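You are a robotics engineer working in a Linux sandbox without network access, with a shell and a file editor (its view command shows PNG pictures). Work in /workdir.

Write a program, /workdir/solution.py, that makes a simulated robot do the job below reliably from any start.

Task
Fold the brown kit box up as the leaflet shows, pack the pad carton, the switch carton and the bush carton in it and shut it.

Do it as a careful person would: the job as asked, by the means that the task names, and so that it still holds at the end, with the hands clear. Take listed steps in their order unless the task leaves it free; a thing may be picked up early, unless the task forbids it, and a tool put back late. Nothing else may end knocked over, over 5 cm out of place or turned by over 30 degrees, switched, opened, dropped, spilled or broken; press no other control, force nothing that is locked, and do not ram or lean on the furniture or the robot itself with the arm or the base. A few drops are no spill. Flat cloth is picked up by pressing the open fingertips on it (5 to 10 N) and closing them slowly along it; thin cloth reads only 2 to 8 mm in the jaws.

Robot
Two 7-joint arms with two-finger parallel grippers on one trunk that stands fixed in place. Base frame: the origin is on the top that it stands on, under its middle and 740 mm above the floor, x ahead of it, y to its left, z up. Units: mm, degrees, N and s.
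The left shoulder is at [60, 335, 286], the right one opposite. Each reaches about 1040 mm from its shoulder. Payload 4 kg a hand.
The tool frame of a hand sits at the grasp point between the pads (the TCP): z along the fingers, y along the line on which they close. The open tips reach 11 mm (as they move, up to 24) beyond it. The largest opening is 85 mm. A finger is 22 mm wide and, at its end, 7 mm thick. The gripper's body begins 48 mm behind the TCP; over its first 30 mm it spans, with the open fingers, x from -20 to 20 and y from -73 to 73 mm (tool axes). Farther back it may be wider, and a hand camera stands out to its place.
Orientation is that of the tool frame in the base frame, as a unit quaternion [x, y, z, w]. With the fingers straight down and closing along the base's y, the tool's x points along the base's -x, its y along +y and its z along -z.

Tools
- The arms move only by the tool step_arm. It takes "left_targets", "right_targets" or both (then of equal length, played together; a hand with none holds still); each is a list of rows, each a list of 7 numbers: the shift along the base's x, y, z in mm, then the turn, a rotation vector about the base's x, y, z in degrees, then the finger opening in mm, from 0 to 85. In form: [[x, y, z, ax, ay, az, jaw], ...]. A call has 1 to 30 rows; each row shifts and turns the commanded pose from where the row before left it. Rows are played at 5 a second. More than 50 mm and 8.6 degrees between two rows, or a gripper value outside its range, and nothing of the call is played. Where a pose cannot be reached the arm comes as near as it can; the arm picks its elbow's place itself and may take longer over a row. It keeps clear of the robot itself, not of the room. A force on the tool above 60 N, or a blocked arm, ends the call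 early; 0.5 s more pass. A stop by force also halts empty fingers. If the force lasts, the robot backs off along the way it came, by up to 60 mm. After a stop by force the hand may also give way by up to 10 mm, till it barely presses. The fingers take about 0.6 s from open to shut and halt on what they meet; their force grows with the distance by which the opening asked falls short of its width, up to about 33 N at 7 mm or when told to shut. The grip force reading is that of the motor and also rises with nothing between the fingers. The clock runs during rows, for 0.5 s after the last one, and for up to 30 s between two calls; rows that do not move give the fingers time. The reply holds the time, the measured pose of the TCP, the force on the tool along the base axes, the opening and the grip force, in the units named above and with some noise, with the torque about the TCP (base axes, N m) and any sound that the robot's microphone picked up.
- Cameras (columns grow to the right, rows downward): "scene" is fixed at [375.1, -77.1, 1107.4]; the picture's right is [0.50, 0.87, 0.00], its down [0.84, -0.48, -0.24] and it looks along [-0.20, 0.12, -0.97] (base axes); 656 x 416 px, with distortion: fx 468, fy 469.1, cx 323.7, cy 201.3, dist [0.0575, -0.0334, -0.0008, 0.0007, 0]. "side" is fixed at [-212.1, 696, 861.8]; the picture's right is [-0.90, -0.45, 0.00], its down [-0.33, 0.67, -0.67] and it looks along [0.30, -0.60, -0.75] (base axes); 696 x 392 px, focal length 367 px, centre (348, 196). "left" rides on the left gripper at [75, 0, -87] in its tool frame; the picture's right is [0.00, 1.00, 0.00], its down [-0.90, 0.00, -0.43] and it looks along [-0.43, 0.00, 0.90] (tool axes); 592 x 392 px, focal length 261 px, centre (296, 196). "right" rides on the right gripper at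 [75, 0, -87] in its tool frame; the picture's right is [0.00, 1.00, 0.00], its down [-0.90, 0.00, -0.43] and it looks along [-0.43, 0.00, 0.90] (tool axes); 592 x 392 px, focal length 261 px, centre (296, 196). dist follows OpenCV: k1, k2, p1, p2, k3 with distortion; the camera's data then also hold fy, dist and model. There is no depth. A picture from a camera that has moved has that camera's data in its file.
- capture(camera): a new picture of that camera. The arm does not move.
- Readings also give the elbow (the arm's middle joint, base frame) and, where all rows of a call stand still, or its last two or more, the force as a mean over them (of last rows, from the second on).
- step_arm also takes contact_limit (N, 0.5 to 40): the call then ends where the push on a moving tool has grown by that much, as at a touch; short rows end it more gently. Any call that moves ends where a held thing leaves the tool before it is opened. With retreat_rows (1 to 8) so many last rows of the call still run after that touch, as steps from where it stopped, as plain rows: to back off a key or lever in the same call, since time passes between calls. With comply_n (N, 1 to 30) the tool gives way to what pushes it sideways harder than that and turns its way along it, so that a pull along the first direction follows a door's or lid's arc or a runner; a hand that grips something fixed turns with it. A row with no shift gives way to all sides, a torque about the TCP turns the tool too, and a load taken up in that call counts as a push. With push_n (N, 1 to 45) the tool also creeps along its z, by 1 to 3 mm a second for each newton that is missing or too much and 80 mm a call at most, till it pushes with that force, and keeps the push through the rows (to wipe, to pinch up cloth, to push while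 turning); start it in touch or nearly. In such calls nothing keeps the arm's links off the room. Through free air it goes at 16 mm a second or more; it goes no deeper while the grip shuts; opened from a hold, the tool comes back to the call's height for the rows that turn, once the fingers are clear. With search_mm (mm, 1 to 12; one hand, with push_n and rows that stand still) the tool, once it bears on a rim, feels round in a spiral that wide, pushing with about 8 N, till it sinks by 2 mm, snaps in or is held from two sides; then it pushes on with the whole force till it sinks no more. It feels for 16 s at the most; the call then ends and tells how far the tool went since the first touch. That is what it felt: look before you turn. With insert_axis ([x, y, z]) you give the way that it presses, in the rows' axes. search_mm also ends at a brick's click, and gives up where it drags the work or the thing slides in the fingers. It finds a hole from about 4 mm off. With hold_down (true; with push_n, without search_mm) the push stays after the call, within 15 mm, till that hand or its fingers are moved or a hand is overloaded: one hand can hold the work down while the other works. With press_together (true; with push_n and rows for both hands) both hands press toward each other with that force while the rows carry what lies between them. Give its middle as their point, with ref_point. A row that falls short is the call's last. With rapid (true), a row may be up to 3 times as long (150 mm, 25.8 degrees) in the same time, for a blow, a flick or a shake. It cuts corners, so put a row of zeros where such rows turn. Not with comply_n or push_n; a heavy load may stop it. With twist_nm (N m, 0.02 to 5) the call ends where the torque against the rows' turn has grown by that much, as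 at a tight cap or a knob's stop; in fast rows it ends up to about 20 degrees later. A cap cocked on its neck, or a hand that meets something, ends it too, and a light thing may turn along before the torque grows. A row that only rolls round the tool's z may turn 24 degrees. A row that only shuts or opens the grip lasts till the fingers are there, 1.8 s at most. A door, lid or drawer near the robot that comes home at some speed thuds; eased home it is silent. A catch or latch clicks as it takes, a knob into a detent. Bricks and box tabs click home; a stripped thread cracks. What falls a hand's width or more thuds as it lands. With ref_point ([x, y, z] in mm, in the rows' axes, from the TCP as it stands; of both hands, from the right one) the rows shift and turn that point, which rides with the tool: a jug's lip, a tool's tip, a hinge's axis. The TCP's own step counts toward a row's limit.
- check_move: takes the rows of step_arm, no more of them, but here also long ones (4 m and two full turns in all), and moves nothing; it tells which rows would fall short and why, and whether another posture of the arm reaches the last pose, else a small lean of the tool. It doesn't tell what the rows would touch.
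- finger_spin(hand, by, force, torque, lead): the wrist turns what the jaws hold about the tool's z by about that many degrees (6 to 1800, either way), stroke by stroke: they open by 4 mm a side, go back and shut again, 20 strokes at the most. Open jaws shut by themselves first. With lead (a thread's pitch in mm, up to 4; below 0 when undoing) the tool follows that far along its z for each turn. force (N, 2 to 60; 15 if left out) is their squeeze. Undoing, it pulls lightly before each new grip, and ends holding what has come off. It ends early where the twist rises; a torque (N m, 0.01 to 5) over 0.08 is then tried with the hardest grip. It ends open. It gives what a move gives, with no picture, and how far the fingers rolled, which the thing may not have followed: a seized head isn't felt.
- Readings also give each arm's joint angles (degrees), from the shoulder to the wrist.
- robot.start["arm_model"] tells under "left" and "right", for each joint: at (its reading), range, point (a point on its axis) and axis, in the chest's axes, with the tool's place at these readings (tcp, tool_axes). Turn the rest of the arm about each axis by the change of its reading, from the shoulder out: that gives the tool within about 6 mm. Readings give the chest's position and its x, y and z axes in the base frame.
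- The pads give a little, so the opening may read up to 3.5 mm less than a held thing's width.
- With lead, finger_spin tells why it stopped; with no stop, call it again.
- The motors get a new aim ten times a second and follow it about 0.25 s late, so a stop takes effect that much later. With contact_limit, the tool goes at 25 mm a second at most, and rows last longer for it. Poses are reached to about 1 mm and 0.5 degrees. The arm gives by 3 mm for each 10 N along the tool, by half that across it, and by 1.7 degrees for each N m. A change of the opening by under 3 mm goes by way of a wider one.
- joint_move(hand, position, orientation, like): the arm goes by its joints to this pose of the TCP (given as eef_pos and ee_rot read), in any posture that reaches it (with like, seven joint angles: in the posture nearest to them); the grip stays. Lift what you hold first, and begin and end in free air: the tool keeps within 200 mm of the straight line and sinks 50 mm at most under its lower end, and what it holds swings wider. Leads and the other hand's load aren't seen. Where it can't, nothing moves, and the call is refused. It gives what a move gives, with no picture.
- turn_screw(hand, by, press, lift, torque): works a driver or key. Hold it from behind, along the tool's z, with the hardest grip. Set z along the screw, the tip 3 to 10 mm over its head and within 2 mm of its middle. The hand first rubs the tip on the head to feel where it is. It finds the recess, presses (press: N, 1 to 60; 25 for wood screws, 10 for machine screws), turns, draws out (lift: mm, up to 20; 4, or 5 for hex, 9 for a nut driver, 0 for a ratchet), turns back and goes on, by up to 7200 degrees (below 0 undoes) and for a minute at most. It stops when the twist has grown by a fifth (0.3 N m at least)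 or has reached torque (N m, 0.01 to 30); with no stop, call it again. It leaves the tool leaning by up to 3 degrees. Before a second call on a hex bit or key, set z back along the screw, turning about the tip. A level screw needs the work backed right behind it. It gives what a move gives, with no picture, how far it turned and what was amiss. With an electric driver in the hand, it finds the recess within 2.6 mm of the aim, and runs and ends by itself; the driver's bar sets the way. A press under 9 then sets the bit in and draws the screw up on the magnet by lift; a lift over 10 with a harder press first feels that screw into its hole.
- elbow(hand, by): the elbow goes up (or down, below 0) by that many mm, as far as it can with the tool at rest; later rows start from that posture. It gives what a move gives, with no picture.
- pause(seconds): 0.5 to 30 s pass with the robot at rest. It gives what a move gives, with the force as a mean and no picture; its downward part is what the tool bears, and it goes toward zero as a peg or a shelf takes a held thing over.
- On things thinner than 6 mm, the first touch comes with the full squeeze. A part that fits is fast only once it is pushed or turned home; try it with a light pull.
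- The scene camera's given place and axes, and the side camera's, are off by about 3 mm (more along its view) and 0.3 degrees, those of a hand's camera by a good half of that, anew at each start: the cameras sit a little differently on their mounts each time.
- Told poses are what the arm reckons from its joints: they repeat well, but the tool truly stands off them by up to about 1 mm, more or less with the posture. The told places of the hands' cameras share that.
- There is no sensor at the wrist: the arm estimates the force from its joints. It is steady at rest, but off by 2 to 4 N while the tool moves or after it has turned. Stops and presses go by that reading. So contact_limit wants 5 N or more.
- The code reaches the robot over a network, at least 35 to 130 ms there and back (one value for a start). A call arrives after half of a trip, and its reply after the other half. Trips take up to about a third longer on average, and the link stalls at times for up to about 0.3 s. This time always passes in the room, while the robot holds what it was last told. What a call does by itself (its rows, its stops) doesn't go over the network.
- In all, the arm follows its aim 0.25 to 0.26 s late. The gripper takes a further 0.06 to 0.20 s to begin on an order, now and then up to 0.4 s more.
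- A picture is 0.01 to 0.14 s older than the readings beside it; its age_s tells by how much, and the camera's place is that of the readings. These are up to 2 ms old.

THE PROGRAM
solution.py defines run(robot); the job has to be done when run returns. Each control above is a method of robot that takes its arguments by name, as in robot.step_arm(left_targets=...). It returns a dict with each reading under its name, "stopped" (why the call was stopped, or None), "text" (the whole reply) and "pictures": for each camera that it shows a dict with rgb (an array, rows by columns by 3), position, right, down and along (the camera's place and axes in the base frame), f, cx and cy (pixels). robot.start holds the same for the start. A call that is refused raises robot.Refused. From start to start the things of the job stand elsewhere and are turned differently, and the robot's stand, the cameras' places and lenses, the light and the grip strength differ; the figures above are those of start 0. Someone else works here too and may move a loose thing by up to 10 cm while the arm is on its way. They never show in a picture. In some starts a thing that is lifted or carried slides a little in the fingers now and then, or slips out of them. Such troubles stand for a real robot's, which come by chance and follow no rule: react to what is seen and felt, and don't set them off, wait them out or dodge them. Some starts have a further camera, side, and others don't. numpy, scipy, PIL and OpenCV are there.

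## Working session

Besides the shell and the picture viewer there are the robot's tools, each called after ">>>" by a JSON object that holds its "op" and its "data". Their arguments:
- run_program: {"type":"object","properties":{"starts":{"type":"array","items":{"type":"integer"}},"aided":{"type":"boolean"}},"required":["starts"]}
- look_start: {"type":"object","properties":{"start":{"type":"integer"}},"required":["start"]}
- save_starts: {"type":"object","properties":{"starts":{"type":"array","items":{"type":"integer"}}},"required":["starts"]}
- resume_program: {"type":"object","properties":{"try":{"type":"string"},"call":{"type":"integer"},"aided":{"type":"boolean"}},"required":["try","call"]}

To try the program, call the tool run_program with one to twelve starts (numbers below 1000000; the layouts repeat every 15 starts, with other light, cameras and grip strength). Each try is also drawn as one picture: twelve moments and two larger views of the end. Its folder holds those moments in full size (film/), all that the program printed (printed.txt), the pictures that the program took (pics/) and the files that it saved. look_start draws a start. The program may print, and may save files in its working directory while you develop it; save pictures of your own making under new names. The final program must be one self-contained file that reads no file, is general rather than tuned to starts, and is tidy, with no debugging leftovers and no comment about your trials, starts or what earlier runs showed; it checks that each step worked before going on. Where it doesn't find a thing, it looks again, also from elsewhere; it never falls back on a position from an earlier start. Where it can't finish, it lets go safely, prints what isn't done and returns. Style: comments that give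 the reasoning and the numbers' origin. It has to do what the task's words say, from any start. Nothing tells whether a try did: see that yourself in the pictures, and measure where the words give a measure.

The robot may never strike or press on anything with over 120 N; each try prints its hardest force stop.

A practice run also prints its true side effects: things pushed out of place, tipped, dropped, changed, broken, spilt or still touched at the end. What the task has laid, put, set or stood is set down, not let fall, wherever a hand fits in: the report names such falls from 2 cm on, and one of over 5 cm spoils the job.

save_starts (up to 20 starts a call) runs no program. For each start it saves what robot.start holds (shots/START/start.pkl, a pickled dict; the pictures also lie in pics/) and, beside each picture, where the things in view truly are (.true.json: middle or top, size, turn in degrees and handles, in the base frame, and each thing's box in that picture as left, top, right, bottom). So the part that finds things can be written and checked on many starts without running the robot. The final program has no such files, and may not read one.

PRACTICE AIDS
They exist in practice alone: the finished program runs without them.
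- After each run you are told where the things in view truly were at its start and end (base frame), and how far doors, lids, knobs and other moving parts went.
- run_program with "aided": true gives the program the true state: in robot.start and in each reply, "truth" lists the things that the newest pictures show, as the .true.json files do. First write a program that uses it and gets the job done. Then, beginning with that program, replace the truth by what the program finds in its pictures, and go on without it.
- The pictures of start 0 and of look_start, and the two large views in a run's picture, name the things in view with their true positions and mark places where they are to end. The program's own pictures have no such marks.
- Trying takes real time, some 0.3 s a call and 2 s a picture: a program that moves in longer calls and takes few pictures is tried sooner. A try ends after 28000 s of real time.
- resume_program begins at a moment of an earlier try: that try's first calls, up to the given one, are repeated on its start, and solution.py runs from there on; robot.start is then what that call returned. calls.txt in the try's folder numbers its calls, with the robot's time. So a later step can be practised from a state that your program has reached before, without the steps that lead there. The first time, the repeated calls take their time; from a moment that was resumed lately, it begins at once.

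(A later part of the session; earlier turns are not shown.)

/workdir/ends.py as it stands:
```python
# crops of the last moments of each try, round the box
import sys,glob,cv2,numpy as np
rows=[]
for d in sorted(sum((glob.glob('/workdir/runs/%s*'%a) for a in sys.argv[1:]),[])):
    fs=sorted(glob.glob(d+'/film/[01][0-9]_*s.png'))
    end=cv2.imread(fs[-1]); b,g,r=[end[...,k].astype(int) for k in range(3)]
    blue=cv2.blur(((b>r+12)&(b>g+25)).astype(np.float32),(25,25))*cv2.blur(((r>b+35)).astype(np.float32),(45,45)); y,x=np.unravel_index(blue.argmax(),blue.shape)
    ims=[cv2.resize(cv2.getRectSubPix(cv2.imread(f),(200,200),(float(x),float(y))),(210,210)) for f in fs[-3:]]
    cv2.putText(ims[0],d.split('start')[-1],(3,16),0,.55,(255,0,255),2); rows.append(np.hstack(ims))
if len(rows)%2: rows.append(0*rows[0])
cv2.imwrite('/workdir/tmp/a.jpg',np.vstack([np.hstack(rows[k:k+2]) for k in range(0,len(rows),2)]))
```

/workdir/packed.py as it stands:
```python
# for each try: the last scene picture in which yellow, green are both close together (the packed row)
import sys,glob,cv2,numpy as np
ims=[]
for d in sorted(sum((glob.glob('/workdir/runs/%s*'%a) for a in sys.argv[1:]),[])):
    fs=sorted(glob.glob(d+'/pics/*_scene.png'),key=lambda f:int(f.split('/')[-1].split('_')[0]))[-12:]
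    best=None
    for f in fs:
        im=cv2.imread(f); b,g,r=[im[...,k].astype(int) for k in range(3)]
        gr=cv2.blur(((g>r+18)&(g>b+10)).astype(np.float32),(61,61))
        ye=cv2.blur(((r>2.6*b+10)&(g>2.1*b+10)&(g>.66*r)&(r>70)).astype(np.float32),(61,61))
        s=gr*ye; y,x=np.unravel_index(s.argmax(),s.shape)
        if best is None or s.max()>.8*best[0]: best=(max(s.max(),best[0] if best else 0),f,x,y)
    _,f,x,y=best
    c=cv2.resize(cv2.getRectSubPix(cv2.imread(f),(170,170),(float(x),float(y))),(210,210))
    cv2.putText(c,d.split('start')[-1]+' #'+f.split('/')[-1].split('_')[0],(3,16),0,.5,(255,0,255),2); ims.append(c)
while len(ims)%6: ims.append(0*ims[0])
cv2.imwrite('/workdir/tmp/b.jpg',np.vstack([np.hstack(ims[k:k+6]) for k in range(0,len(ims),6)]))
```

>>> {"op": "run_program", "data": {"starts": [210,212,217,219,208]}}

```text
start 210: the program ran to its end; ended at 1234 s after 714 calls; force stops 0; side effects: none; picture: runs/074_start210/film.png
truly, at the start (base frame, mm): brown kit box middle [52.0, 162.0, 2.0], turned -4.0 degrees; pad carton middle [25.0, -186.0, 10.0], turned 47.0 degrees; brown kit box inside top [52.0, 163.0, 3.0], turned -4.0 degrees; switch carton middle [191.0, -61.0, 13.0], turned 117.0 degrees; bush carton middle [140.0, -169.0, 10.0], turned -41.0 degrees
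truly, at the end (base frame, mm): brown kit box middle [96.0, -138.0, 2.0], turned -66.0 degrees
truly, parts that move: brown kit box right side turns from 90 (shut) to 0 (open) degrees: 0 at the start, 0 to 154.4 on the way, 89.6 at the end; brown kit box right front ear turns from 90 (shut) to 0 (open) degrees: -0 at the start, -56.7 to 145 on the way, 89.6 at the end; brown kit box right back ear turns from 90 (shut) to 0 (open) degrees: 0 at the start, -56.6 to 152.3 on the way, 89.5 at the end; brown kit box front wall turns from 90 (shut) to 0 (open) degrees: -0 at the start, -0.1 to 90.6 on the way, 89.5 at the end; brown kit box wall top turns from 90 (shut) to 0 (open) degrees: -0 at the start, -0 to 89.4 on the way, 87.2 at the end; brown kit box inner wall turns from 90 (shut) to 0 (open) degrees: -0 at the start, -0 to 124.7 on the way, 92 at the end; brown kit box back wall turns from 90 (shut) to 0 (open) degrees: -0 at the start, -0.1 to 90.5 on the way, 87.7 at the end; brown kit box left front ear turns from 90 (shut) to 0 (open) degrees: -0 at the start, -68.6 to 144.2 on the way, 89.6 at the end
Trying again, as the switch carton didn't get to its place.
The box is folded, packed and shut.

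start 212: the program ran to its end; ended at 1092 s after 649 calls; force stops 0; side effects: none; picture: runs/074_start212/film.png
truly, at the start (base frame, mm): brown kit box middle [145.0, -140.0, 2.0], turned 2.0 degrees; pad carton middle [35.0, -564.0, 10.0], turned 75.0 degrees; brown kit box inside top [145.0, -138.0, 3.0], turned 2.0 degrees; switch carton middle [180.0, -418.0, 13.0], turned -165.0 degrees; bush carton middle [178.0, -551.0, 10.0], turned 155.0 degrees; brown kit box right front ear middle [271.0, -249.0, 2.0], turned to -0.0 degrees (shut 90.0, open 0.0); brown kit box right back ear middle [265.0, -24.0, 2.0], turned to 0.0 degrees (shut 90.0, open 0.0); brown kit box inner wall middle [149.0, -313.0, 2.0], turned to -0.0 degrees (shut 90.0, open 0.0); brown kit box right side middle [268.0, -137.0, 2.0], turned to 0.0 degrees (shut 90.0, open 0.0); brown kit box right lid wing middle [251.0, 88.0, 2.0], turned to 0.0 degrees (shut 90.0, open 0.0); brown kit box wall top middle [148.0, -283.0, 2.0], turned to -0.0 degrees (shut 90.0, open 0.0); brown kit box front wall middle [148.0, -253.0, 2.0], turned to -0.0 degrees (shut 90.0, open 0.0)
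truly, at the end (base frame, mm): brown kit box middle [131.0, -125.0, 2.0], turned -64.0 degrees; brown kit box back wall middle [210.0, -87.0, 28.0], turned to 87.7 degrees (shut 90.0, open 0.0); brown kit box right side middle [173.0, -212.0, 28.0], turned to 89.6 degrees (shut 90.0, open 0.0); brown kit box right lid wing middle [174.0, -205.0, 32.0], turned to 94.0 degrees (shut 90.0, open 0.0)
truly, parts that move: brown kit box right front ear turns from 90 (shut) to 0 (open) degrees: -0 at the start, -67.7 to 145.7 on the way, 89.6 at the end; brown kit box right back ear turns from 90 (shut) to 0 (open) degrees: 0 at the start, -67.7 to 152.4 on the way, 89.5 at the end; brown kit box inner wall turns from 90 (shut) to 0 (open) degrees: -0 at the start, -0 to 125 on the way, 91.5 at the end; brown kit box right side turns from 90 (shut) to 0 (open) degrees: 0 at the start, 0 to 157.7 on the way, 89.6 at the end; brown kit box right lid wing turns from 90 (shut) to 0 (open) degrees: 0 at the start, -0.5 to 162.4 on the way, 94 at the end; brown kit box wall top turns from 90 (shut) to 0 (open) degrees: -0 at the start, -0 to 90.4 on the way, 87.7 at the end; brown kit box front wall turns from 90 (shut) to 0 (open) degrees: -0 at the start, -0.1 to 90.6 on the way, 89.5 at the end; brown kit box back wall turns from 90 (shut) to 0 (open) degrees: -0 at the start, -0.3 to 90.5 on the way, 87.7 at the end
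The box is folded, packed and shut.

start 217: the program ran to its end; ended at 889 s after 559 calls; force stops 0; side effects: none; picture: runs/074_start217/film.png
truly, at the start (base frame, mm): brown kit box middle [300.0, 343.0, 2.0], turned 154.0 degrees; pad carton middle [535.0, 515.0, 10.0], turned -132.0 degrees; brown kit box inside top [300.0, 342.0, 3.0], turned 154.0 degrees; switch carton middle [350.0, 633.0, 13.0], turned -20.0 degrees; bush carton middle [431.0, 579.0, 10.0], turned -130.0 degrees; leaflet middle [503.0, 133.0, 133.0], turned -126.0 degrees; brown kit box left lid wing middle [302.0, 92.0, 2.0], turned to 0.0 degrees (shut 90.0, open 0.0); brown kit box left back ear middle [361.0, 188.0, 2.0], turned to 0.0 degrees (shut 90.0, open 0.0); brown kit box inner wall middle [377.0, 498.0, 2.0], turned to -0.0 degrees (shut 90.0, open 0.0); brown kit box wall top middle [364.0, 472.0, 2.0], turned to -0.0 degrees (shut 90.0, open 0.0); brown kit box front wall middle [351.0, 445.0, 2.0], turned to -0.0 degrees (shut 90.0, open 0.0); brown kit box lid middle [202.0, 145.0, 2.0], turned to 0.0 degrees (shut 90.0, open 0.0); brown kit box lid flap middle [156.0, 52.0, 2.0], turned to 0.0 degrees (shut 90.0, open 0.0); brown kit box left front ear middle [460.0, 390.0, 2.0], turned to -0.0 degrees (shut 90.0, open 0.0); brown kit box right front ear middle [240.0, 499.0, 2.0], turned to -0.0 degrees (shut 90.0, open 0.0); brown kit box back wall middle [250.0, 242.0, 2.0], turned to -0.0 degrees (shut 90.0, open 0.0)
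truly, at the end (base frame, mm): brown kit box middle [276.0, 307.0, 2.0], turned 16.0 degrees; brown kit box inside top [275.0, 308.0, 3.0], turned 16.0 degrees; leaflet middle [503.0, 133.0, 133.0], turned -126.0 degrees; brown kit box wall top middle [299.0, 226.0, 55.0], turned to 88.4 degrees (shut 90.0, open 0.0); brown kit box front wall middle [300.0, 223.0, 28.0], turned to 89.5 degrees (shut 90.0, open 0.0); brown kit box inner wall middle [298.0, 230.0, 29.0], turned to 90.8 degrees (shut 90.0, open 0.0); brown kit box lid flap middle [297.0, 234.0, 30.0], turned to 86.5 degrees (shut 90.0, open 0.0); brown kit box right lid wing middle [361.0, 336.0, 33.0], turned to 94.8 degrees (shut 90.0, open 0.0); brown kit box right side middle [369.0, 334.0, 28.0], turned to 89.7 degrees (shut 90.0, open 0.0); brown kit box back wall middle [251.0, 391.0, 28.0], turned to 87.7 degrees (shut 90.0, open 0.0); brown kit box lid middle [274.0, 313.0, 53.0], turned to 93.3 degrees (shut 90.0, open 0.0); brown kit box left lid wing middle [187.0, 285.0, 32.0], turned to 92.8 degrees (shut 90.0, open 0.0); brown kit box left side middle [183.0, 279.0, 28.0], turned to 89.4 degrees (shut 90.0, open 0.0)
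truly, parts that move: brown kit box left lid wing turns from 90 (shut) to 0 (open) degrees: 0 at the start, 0 to 160.3 on the way, 92.8 at the end; brown kit box left back ear turns from 90 (shut) to 0 (open) degrees: 0 at the start, -67.2 to 150.5 on the way, 89.5 at the end; brown kit box inner wall turns from 90 (shut) to 0 (open) degrees: -0 at the start, -0 to 126 on the way, 90.8 at the end; brown kit box wall top turns from 90 (shut) to 0 (open) degrees: -0 at the start, -0 to 90.5 on the way, 88.4 at the end; brown kit box front wall turns from 90 (shut) to 0 (open) degrees: -0 at the start, -0.1 to 90.6 on the way, 89.5 at the end; brown kit box lid turns from 90 (shut) to 0 (open) degrees: 0 at the start, -0.9 to 93.3 on the way, 93.3 at the end; brown kit box lid flap turns from 90 (shut) to 0 (open) degrees: 0 at the start, -1.9 to 108.5 on the way, 86.5 at the end; brown kit box left front ear turns from 90 (shut) to 0 (open) degrees: -0 at the start, -67.2 to 147.3 on the way, 89.6 at the end
The box is folded, packed and shut.

start 219: the program ran to its end; ended at 1016 s after 591 calls; force stops 0; side effects: none; picture: runs/074_start219/film.png
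truly, at the start (base frame, mm): brown kit box middle [203.0, 127.0, 2.0], turned -9.0 degrees; pad carton middle [13.0, -109.0, 10.0], turned -87.0 degrees; brown kit box inside top [204.0, 129.0, 3.0], turned -9.0 degrees; switch carton middle [125.0, -213.0, 13.0], turned -52.0 degrees; bush carton middle [267.0, -141.0, 10.0], turned 166.0 degrees; brown kit box right back ear middle [343.0, 218.0, 2.0], turned to 0.0 degrees (shut 90.0, open 0.0); brown kit box right side middle [325.0, 107.0, 2.0], turned to -0.0 degrees (shut 90.0, open 0.0); brown kit box right lid wing middle [351.0, 331.0, 2.0], turned to 0.0 degrees (shut 90.0, open 0.0); brown kit box right front ear middle [307.0, -4.0, 2.0], turned to -0.0 degrees (shut 90.0, open 0.0); brown kit box back wall middle [222.0, 239.0, 2.0], turned to -0.0 degrees (shut 90.0, open 0.0); brown kit box lid middle [239.0, 345.0, 2.0], turned to 0.0 degrees (shut 90.0, open 0.0); brown kit box front wall middle [185.0, 15.0, 2.0], turned to -0.0 degrees (shut 90.0, open 0.0); brown kit box wall top middle [180.0, -14.0, 2.0], turned to -0.0 degrees (shut 90.0, open 0.0); brown kit box inner wall middle [176.0, -43.0, 2.0], turned to -0.0 degrees (shut 90.0, open 0.0); brown kit box lid flap middle [256.0, 448.0, 2.0], turned to 0.0 degrees (shut 90.0, open 0.0); brown kit box left back ear middle [100.0, 258.0, 2.0], turned to 0.0 degrees (shut 90.0, open 0.0)
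truly, at the end (base frame, mm): brown kit box left lid wing middle [192.0, 183.0, 33.0], turned to 93.4 degrees (shut 90.0, open 0.0); brown kit box back wall middle [213.0, 61.0, 28.0], turned to 87.7 degrees (shut 90.0, open 0.0); brown kit box left side middle [192.0, 190.0, 28.0], turned to 89.4 degrees (shut 90.0, open 0.0); brown kit box lid middle [145.0, 106.0, 54.0], turned to 93.0 degrees (shut 90.0, open 0.0); brown kit box right back ear middle [172.0, 7.0, 28.0], turned to 89.5 degrees (shut 90.0, open 0.0); brown kit box wall top middle [69.0, 155.0, 55.0], turned to 85.4 degrees (shut 90.0, open 0.0); brown kit box right lid wing middle [93.0, 32.0, 33.0], turned to 95.3 degrees (shut 90.0, open 0.0); brown kit box inner wall middle [72.0, 153.0, 29.0], turned to 93.8 degrees (shut 90.0, open 0.0); brown kit box front wall middle [66.0, 157.0, 28.0], turned to 89.5 degrees (shut 90.0, open 0.0); brown kit box right side middle [86.0, 28.0, 28.0], turned to 89.6 degrees (shut 90.0, open 0.0)
truly, parts that move: brown kit box right back ear turns from 90 (shut) to 0 (open) degrees: 0 at the start, -59.8 to 152 on the way, 89.5 at the end; brown kit box right side turns from 90 (shut) to 0 (open) degrees: -0 at the start, -0 to 155.3 on the way, 89.6 at the end; brown kit box right lid wing turns from 90 (shut) to 0 (open) degrees: 0 at the start, 0 to 164.2 on the way, 95.3 at the end; brown kit box right front ear turns from 90 (shut) to 0 (open) degrees: -0 at the start, -59.8 to 145.3 on the way, 89.6 at the end; brown kit box back wall turns from 90 (shut) to 0 (open) degrees: -0 at the start, -0.2 to 90.5 on the way, 87.7 at the end; brown kit box lid turns from 90 (shut) to 0 (open) degrees: 0 at the start, -0.9 to 93 on the way, 93 at the end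; brown kit box front wall turns from 90 (shut) to 0 (open) degrees: -0 at the start, -0.1 to 90.6 on the way, 89.5 at the end; brown kit box wall top turns from 90 (shut) to 0 (open) degrees: -0 at the start, -0 to 88 on the way, 85.4 at the end
The box is folded, packed and shut.

start 208: the program ran to its end; ended at 968 s after 598 calls; force stops 0; side effects: none; picture: runs/074_start208/film.png
truly, at the start (base frame, mm): brown kit box middle [206.0, 135.0, 2.0], turned -12.0 degrees; pad carton middle [80.0, -203.0, 10.0], turned -146.0 degrees; brown kit box inside top [206.0, 137.0, 3.0], turned -12.0 degrees; switch carton middle [175.0, -103.0, 13.0], turned 60.0 degrees; bush carton middle [221.0, -196.0, 10.0], turned 143.0 degrees; brown kit box right side middle [326.0, 109.0, 2.0], turned to -0.0 degrees (shut 90.0, open 0.0); brown kit box right back ear middle [350.0, 219.0, 2.0], turned to 0.0 degrees (shut 90.0, open 0.0); brown kit box right front ear middle [301.0, -1.0, 2.0], turned to -0.0 degrees (shut 90.0, open 0.0); brown kit box right lid wing middle [364.0, 330.0, 2.0], turned to 0.0 degrees (shut 90.0, open 0.0); brown kit box back wall middle [230.0, 246.0, 2.0], turned to -0.0 degrees (shut 90.0, open 0.0); brown kit box front wall middle [181.0, 25.0, 2.0], turned to -0.0 degrees (shut 90.0, open 0.0); brown kit box lid middle [253.0, 351.0, 2.0], turned to -0.0 degrees (shut 90.0, open 0.0); brown kit box wall top middle [175.0, -4.0, 2.0], turned to -0.0 degrees (shut 90.0, open 0.0); brown kit box inner wall middle [168.0, -33.0, 2.0], turned to -0.0 degrees (shut 90.0, open 0.0); brown kit box left side middle [85.0, 162.0, 2.0], turned to 0.0 degrees (shut 90.0, open 0.0); brown kit box left back ear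 middle [110.0, 272.0, 2.0], turned to 0.0 degrees (shut 90.0, open 0.0)
truly, at the end (base frame, mm): brown kit box middle [139.0, 126.0, 2.0], turned -121.0 degrees; brown kit box back wall middle [214.0, 81.0, 28.0], turned to 87.7 degrees (shut 90.0, open 0.0); brown kit box left lid wing middle [189.0, 202.0, 33.0], turned to 93.5 degrees (shut 90.0, open 0.0); brown kit box left side middle [189.0, 209.0, 28.0], turned to 89.4 degrees (shut 90.0, open 0.0); brown kit box lid middle [145.0, 122.0, 53.0], turned to 93.2 degrees (shut 90.0, open 0.0); brown kit box right lid wing middle [96.0, 47.0, 33.0], turned to 94.5 degrees (shut 90.0, open 0.0); brown kit box wall top middle [67.0, 169.0, 55.0], turned to 85.8 degrees (shut 90.0, open 0.0); brown kit box right side middle [89.0, 43.0, 28.0], turned to 89.7 degrees (shut 90.0, open 0.0); brown kit box inner wall middle [71.0, 167.0, 29.0], turned to 93.4 degrees (shut 90.0, open 0.0); brown kit box front wall middle [64.0, 171.0, 28.0], turned to 89.5 degrees (shut 90.0, open 0.0)
truly, parts that move: brown kit box right side turns from 90 (shut) to 0 (open) degrees: -0 at the start, -0 to 157.9 on the way, 89.7 at the end; brown kit box right back ear turns from 90 (shut) to 0 (open) degrees: 0 at the start, -68.3 to 147.7 on the way, 89.5 at the end; brown kit box right front ear turns from 90 (shut) to 0 (open) degrees: -0 at the start, -68.4 to 146.2 on the way, 89.6 at the end; brown kit box right lid wing turns from 90 (shut) to 0 (open) degrees: 0 at the start, 0 to 163.7 on the way, 94.5 at the end; brown kit box back wall turns from 90 (shut) to 0 (open) degrees: -0 at the start, -0.1 to 90.5 on the way, 87.7 at the end; brown kit box front wall turns from 90 (shut) to 0 (open) degrees: -0 at the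 start, -0.1 to 90.6 on the way, 89.5 at the end; brown kit box lid turns from 90 (shut) to 0 (open) degrees: -0 at the start, -0.9 to 93.2 on the way, 93.2 at the end; brown kit box wall top turns from 90 (shut) to 0 (open) degrees: -0 at the start, -0 to 87.7 on the way, 85.8 at the end
Trying again, as the switch carton didn't get to its place.
Trying again, as the bush carton or the box isn't where it was.
The box is folded, packed and shut.
```

```bash
cd /workdir && cmp solution.py tmp/final_073.py && echo same && timeout 100 ./py ends.py 073 074 && timeout 100 ./py packed.py 073 074; ls -la tmp/a.jpg tmp/b.jpg
```

```text
same
-rw-r--r-- 1 agent agent 359384 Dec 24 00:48 tmp/a.jpg
-rw-r--r-- 1 agent agent 142758 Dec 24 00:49 tmp/b.jpg
```

View /workdir/tmp/a.jpg

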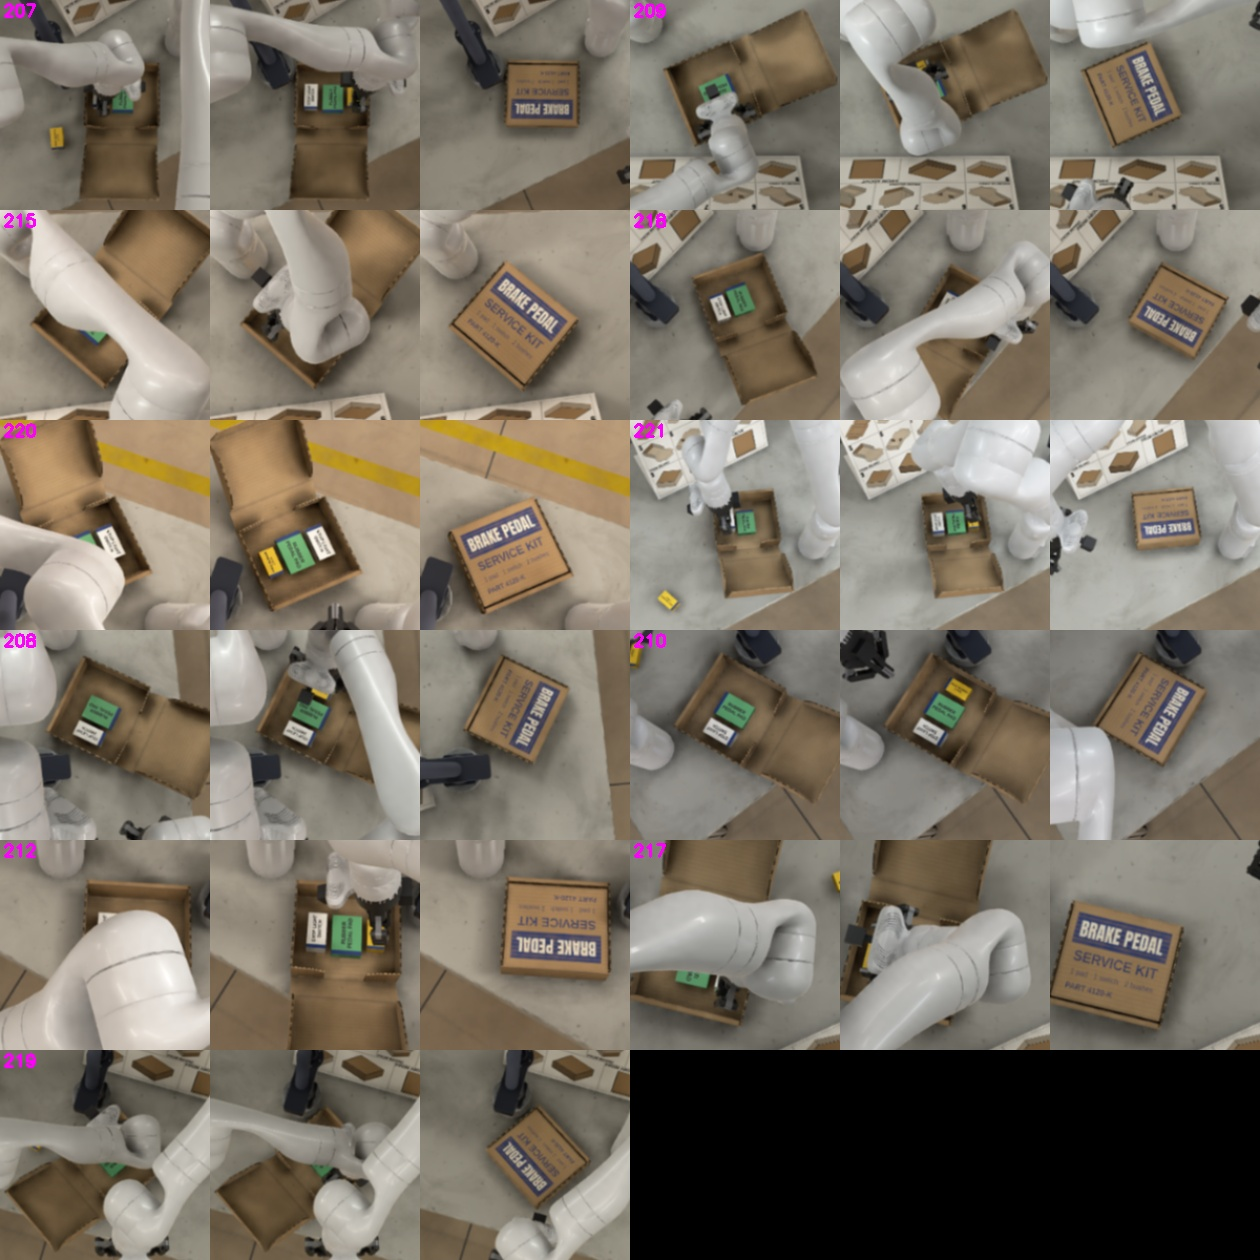

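View /workdir/tmp/b.jpg

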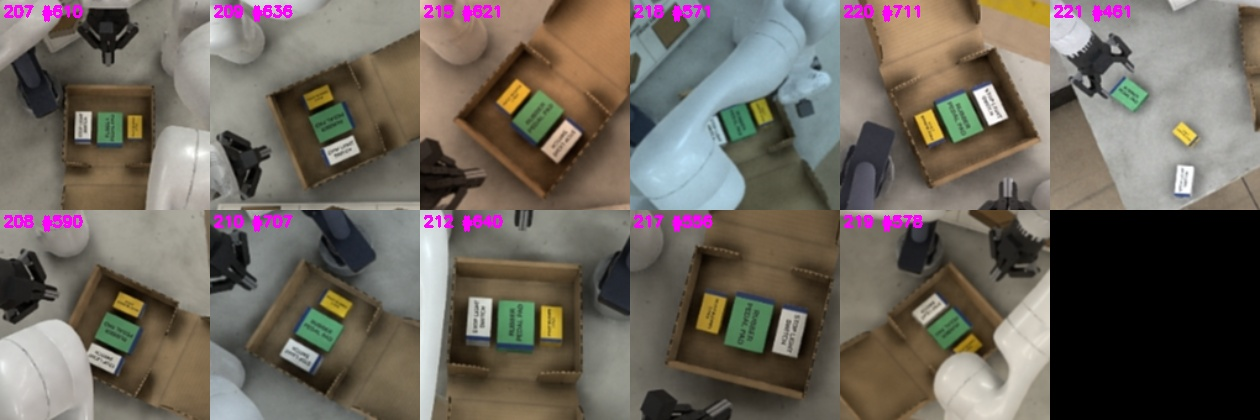

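```bash
cd /workdir; cat packed.py | head -40; d=$(ls -d */*073*221* */*073*/*221* 2>/dev/null | head -1); echo "DIR $d"; tail -15 $d/printed.txt; ls $d $d/film; ls $d/pics | grep -E 'scene.*(png|jpg)' | tail -40
```

```text
# for each try: the last scene picture in which yellow, green are both close together (the packed row)
import sys,glob,cv2,numpy as np
ims=[]
for d in sorted(sum((glob.glob('/workdir/runs/%s*'%a) for a in sys.argv[1:]),[])):
    fs=sorted(glob.glob(d+'/pics/*_scene.png'),key=lambda f:int(f.split('/')[-1].split('_')[0]))[-12:]
    best=None
    for f in fs:
        im=cv2.imread(f); b,g,r=[im[...,k].astype(int) for k in range(3)]
        gr=cv2.blur(((g>r+18)&(g>b+10)).astype(np.float32),(61,61))
        ye=cv2.blur(((r>2.6*b+10)&(g>2.1*b+10)&(g>.66*r)&(r>70)).astype(np.float32),(61,61))
        s=gr*ye; y,x=np.unravel_index(s.argmax(),s.shape)
        if best is None or s.max()>.8*best[0]: best=(max(s.max(),best[0] if best else 0),f,x,y)
    _,f,x,y=best
    c=cv2.resize(cv2.getRectSubPix(cv2.imread(f),(170,170),(float(x),float(y))),(210,210))
    cv2.putText(c,d.split('start')[-1]+' #'+f.split('/')[-1].split('_')[0],(3,16),0,.5,(255,0,255),2); ims.append(c)
while len(ims)%6: ims.append(0*ims[0])
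cv2.imwrite('/workdir/tmp/b.jpg',np.vstack([np.hstack(ims[k:k+6]) for k in range(0,len(ims),6)]))
DIR runs/073_start221
The box is folded, packed and shut.
runs/073_start221:
calls.txt
film
film.png
pics
printed.txt
solution.py

runs/073_start221/film:
00_0s.png
01_93s.png
02_192s.png
03_306s.png
04_420s.png
05_525s.png
06_626s.png
07_695s.png
08_750s.png
09_784s.png
10_826s.png
11_913s.png
228_scene.png
234_scene.png
241_scene.png
250_scene.png
257_scene.png
266_scene.png
275_scene.png
283_scene.png
291_scene.png
300_scene.png
310_scene.png
317_scene.png
326_scene.png
337_scene.png
344_scene.png
353_scene.png
362_scene.png
372_scene.png
380_scene.png
388_scene.png
397_scene.png
407_scene.png
415_scene.png
424_scene.png
434_scene.png
439_scene.png
446_scene.png
452_scene.png
461_scene.png
469_scene.png
476_scene.png
484_scene.png
492_scene.png
499_scene.png
507_scene.png
515_scene.png
522_scene.png
530_scene.png
536_scene.png
556_scene.png
```

```bash
cd /workdir; cat > tmp/c221.py <<'E'
import cv2,numpy as np
d='/workdir/runs/073_start221/pics/'
ims=[]
for n in (507,515,522,530,536,556):
    im=cv2.imread(d+'%d_scene.png'%n); cv2.putText(im,str(n),(3,20),0,.7,(255,0,255),2); ims.append(im)
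cv2.imwrite('/workdir/tmp/c221.jpg',np.vstack([np.hstack(ims[k:k+2]) for k in (0,2,4)]))
E
./py tmp/c221.py; for d in runs/073* runs/074*; do echo "== $d"; cat $d/printed.txt; done
```

```text
== runs/073_start207
Trying again, as the switch carton didn't get to its place.
The box is folded, packed and shut.
== runs/073_start209
The box is folded, packed and shut.
== runs/073_start215
The box is folded, packed and shut.
== runs/073_start218
The box is folded, packed and shut.
== runs/073_start220
Trying again, as the bush carton or the box isn't where it was.
The box is folded, packed and shut.
== runs/073_start221
The box is folded, packed and shut.
== runs/074_start208
Trying again, as the switch carton didn't get to its place.
Trying again, as the bush carton or the box isn't where it was.
The box is folded, packed and shut.
== runs/074_start210
Trying again, as the switch carton didn't get to its place.
The box is folded, packed and shut.
== runs/074_start212
The box is folded, packed and shut.
== runs/074_start217
The box is folded, packed and shut.
== runs/074_start219
The box is folded, packed and shut.
```

View /workdir/tmp/c221.jpg

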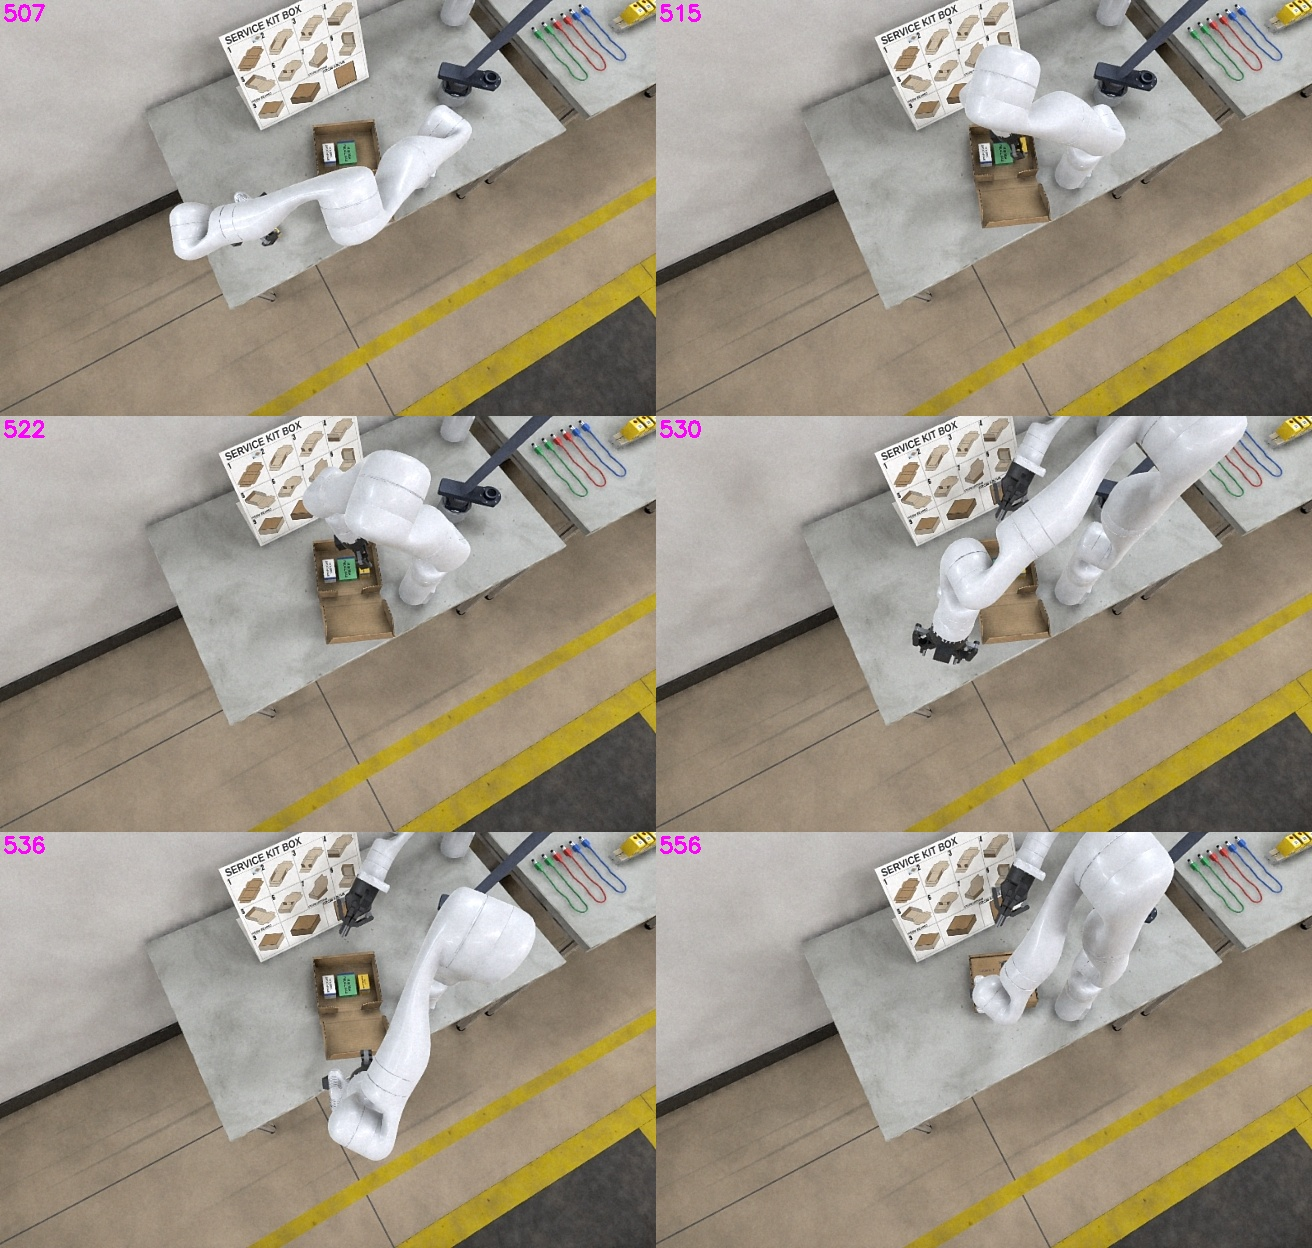

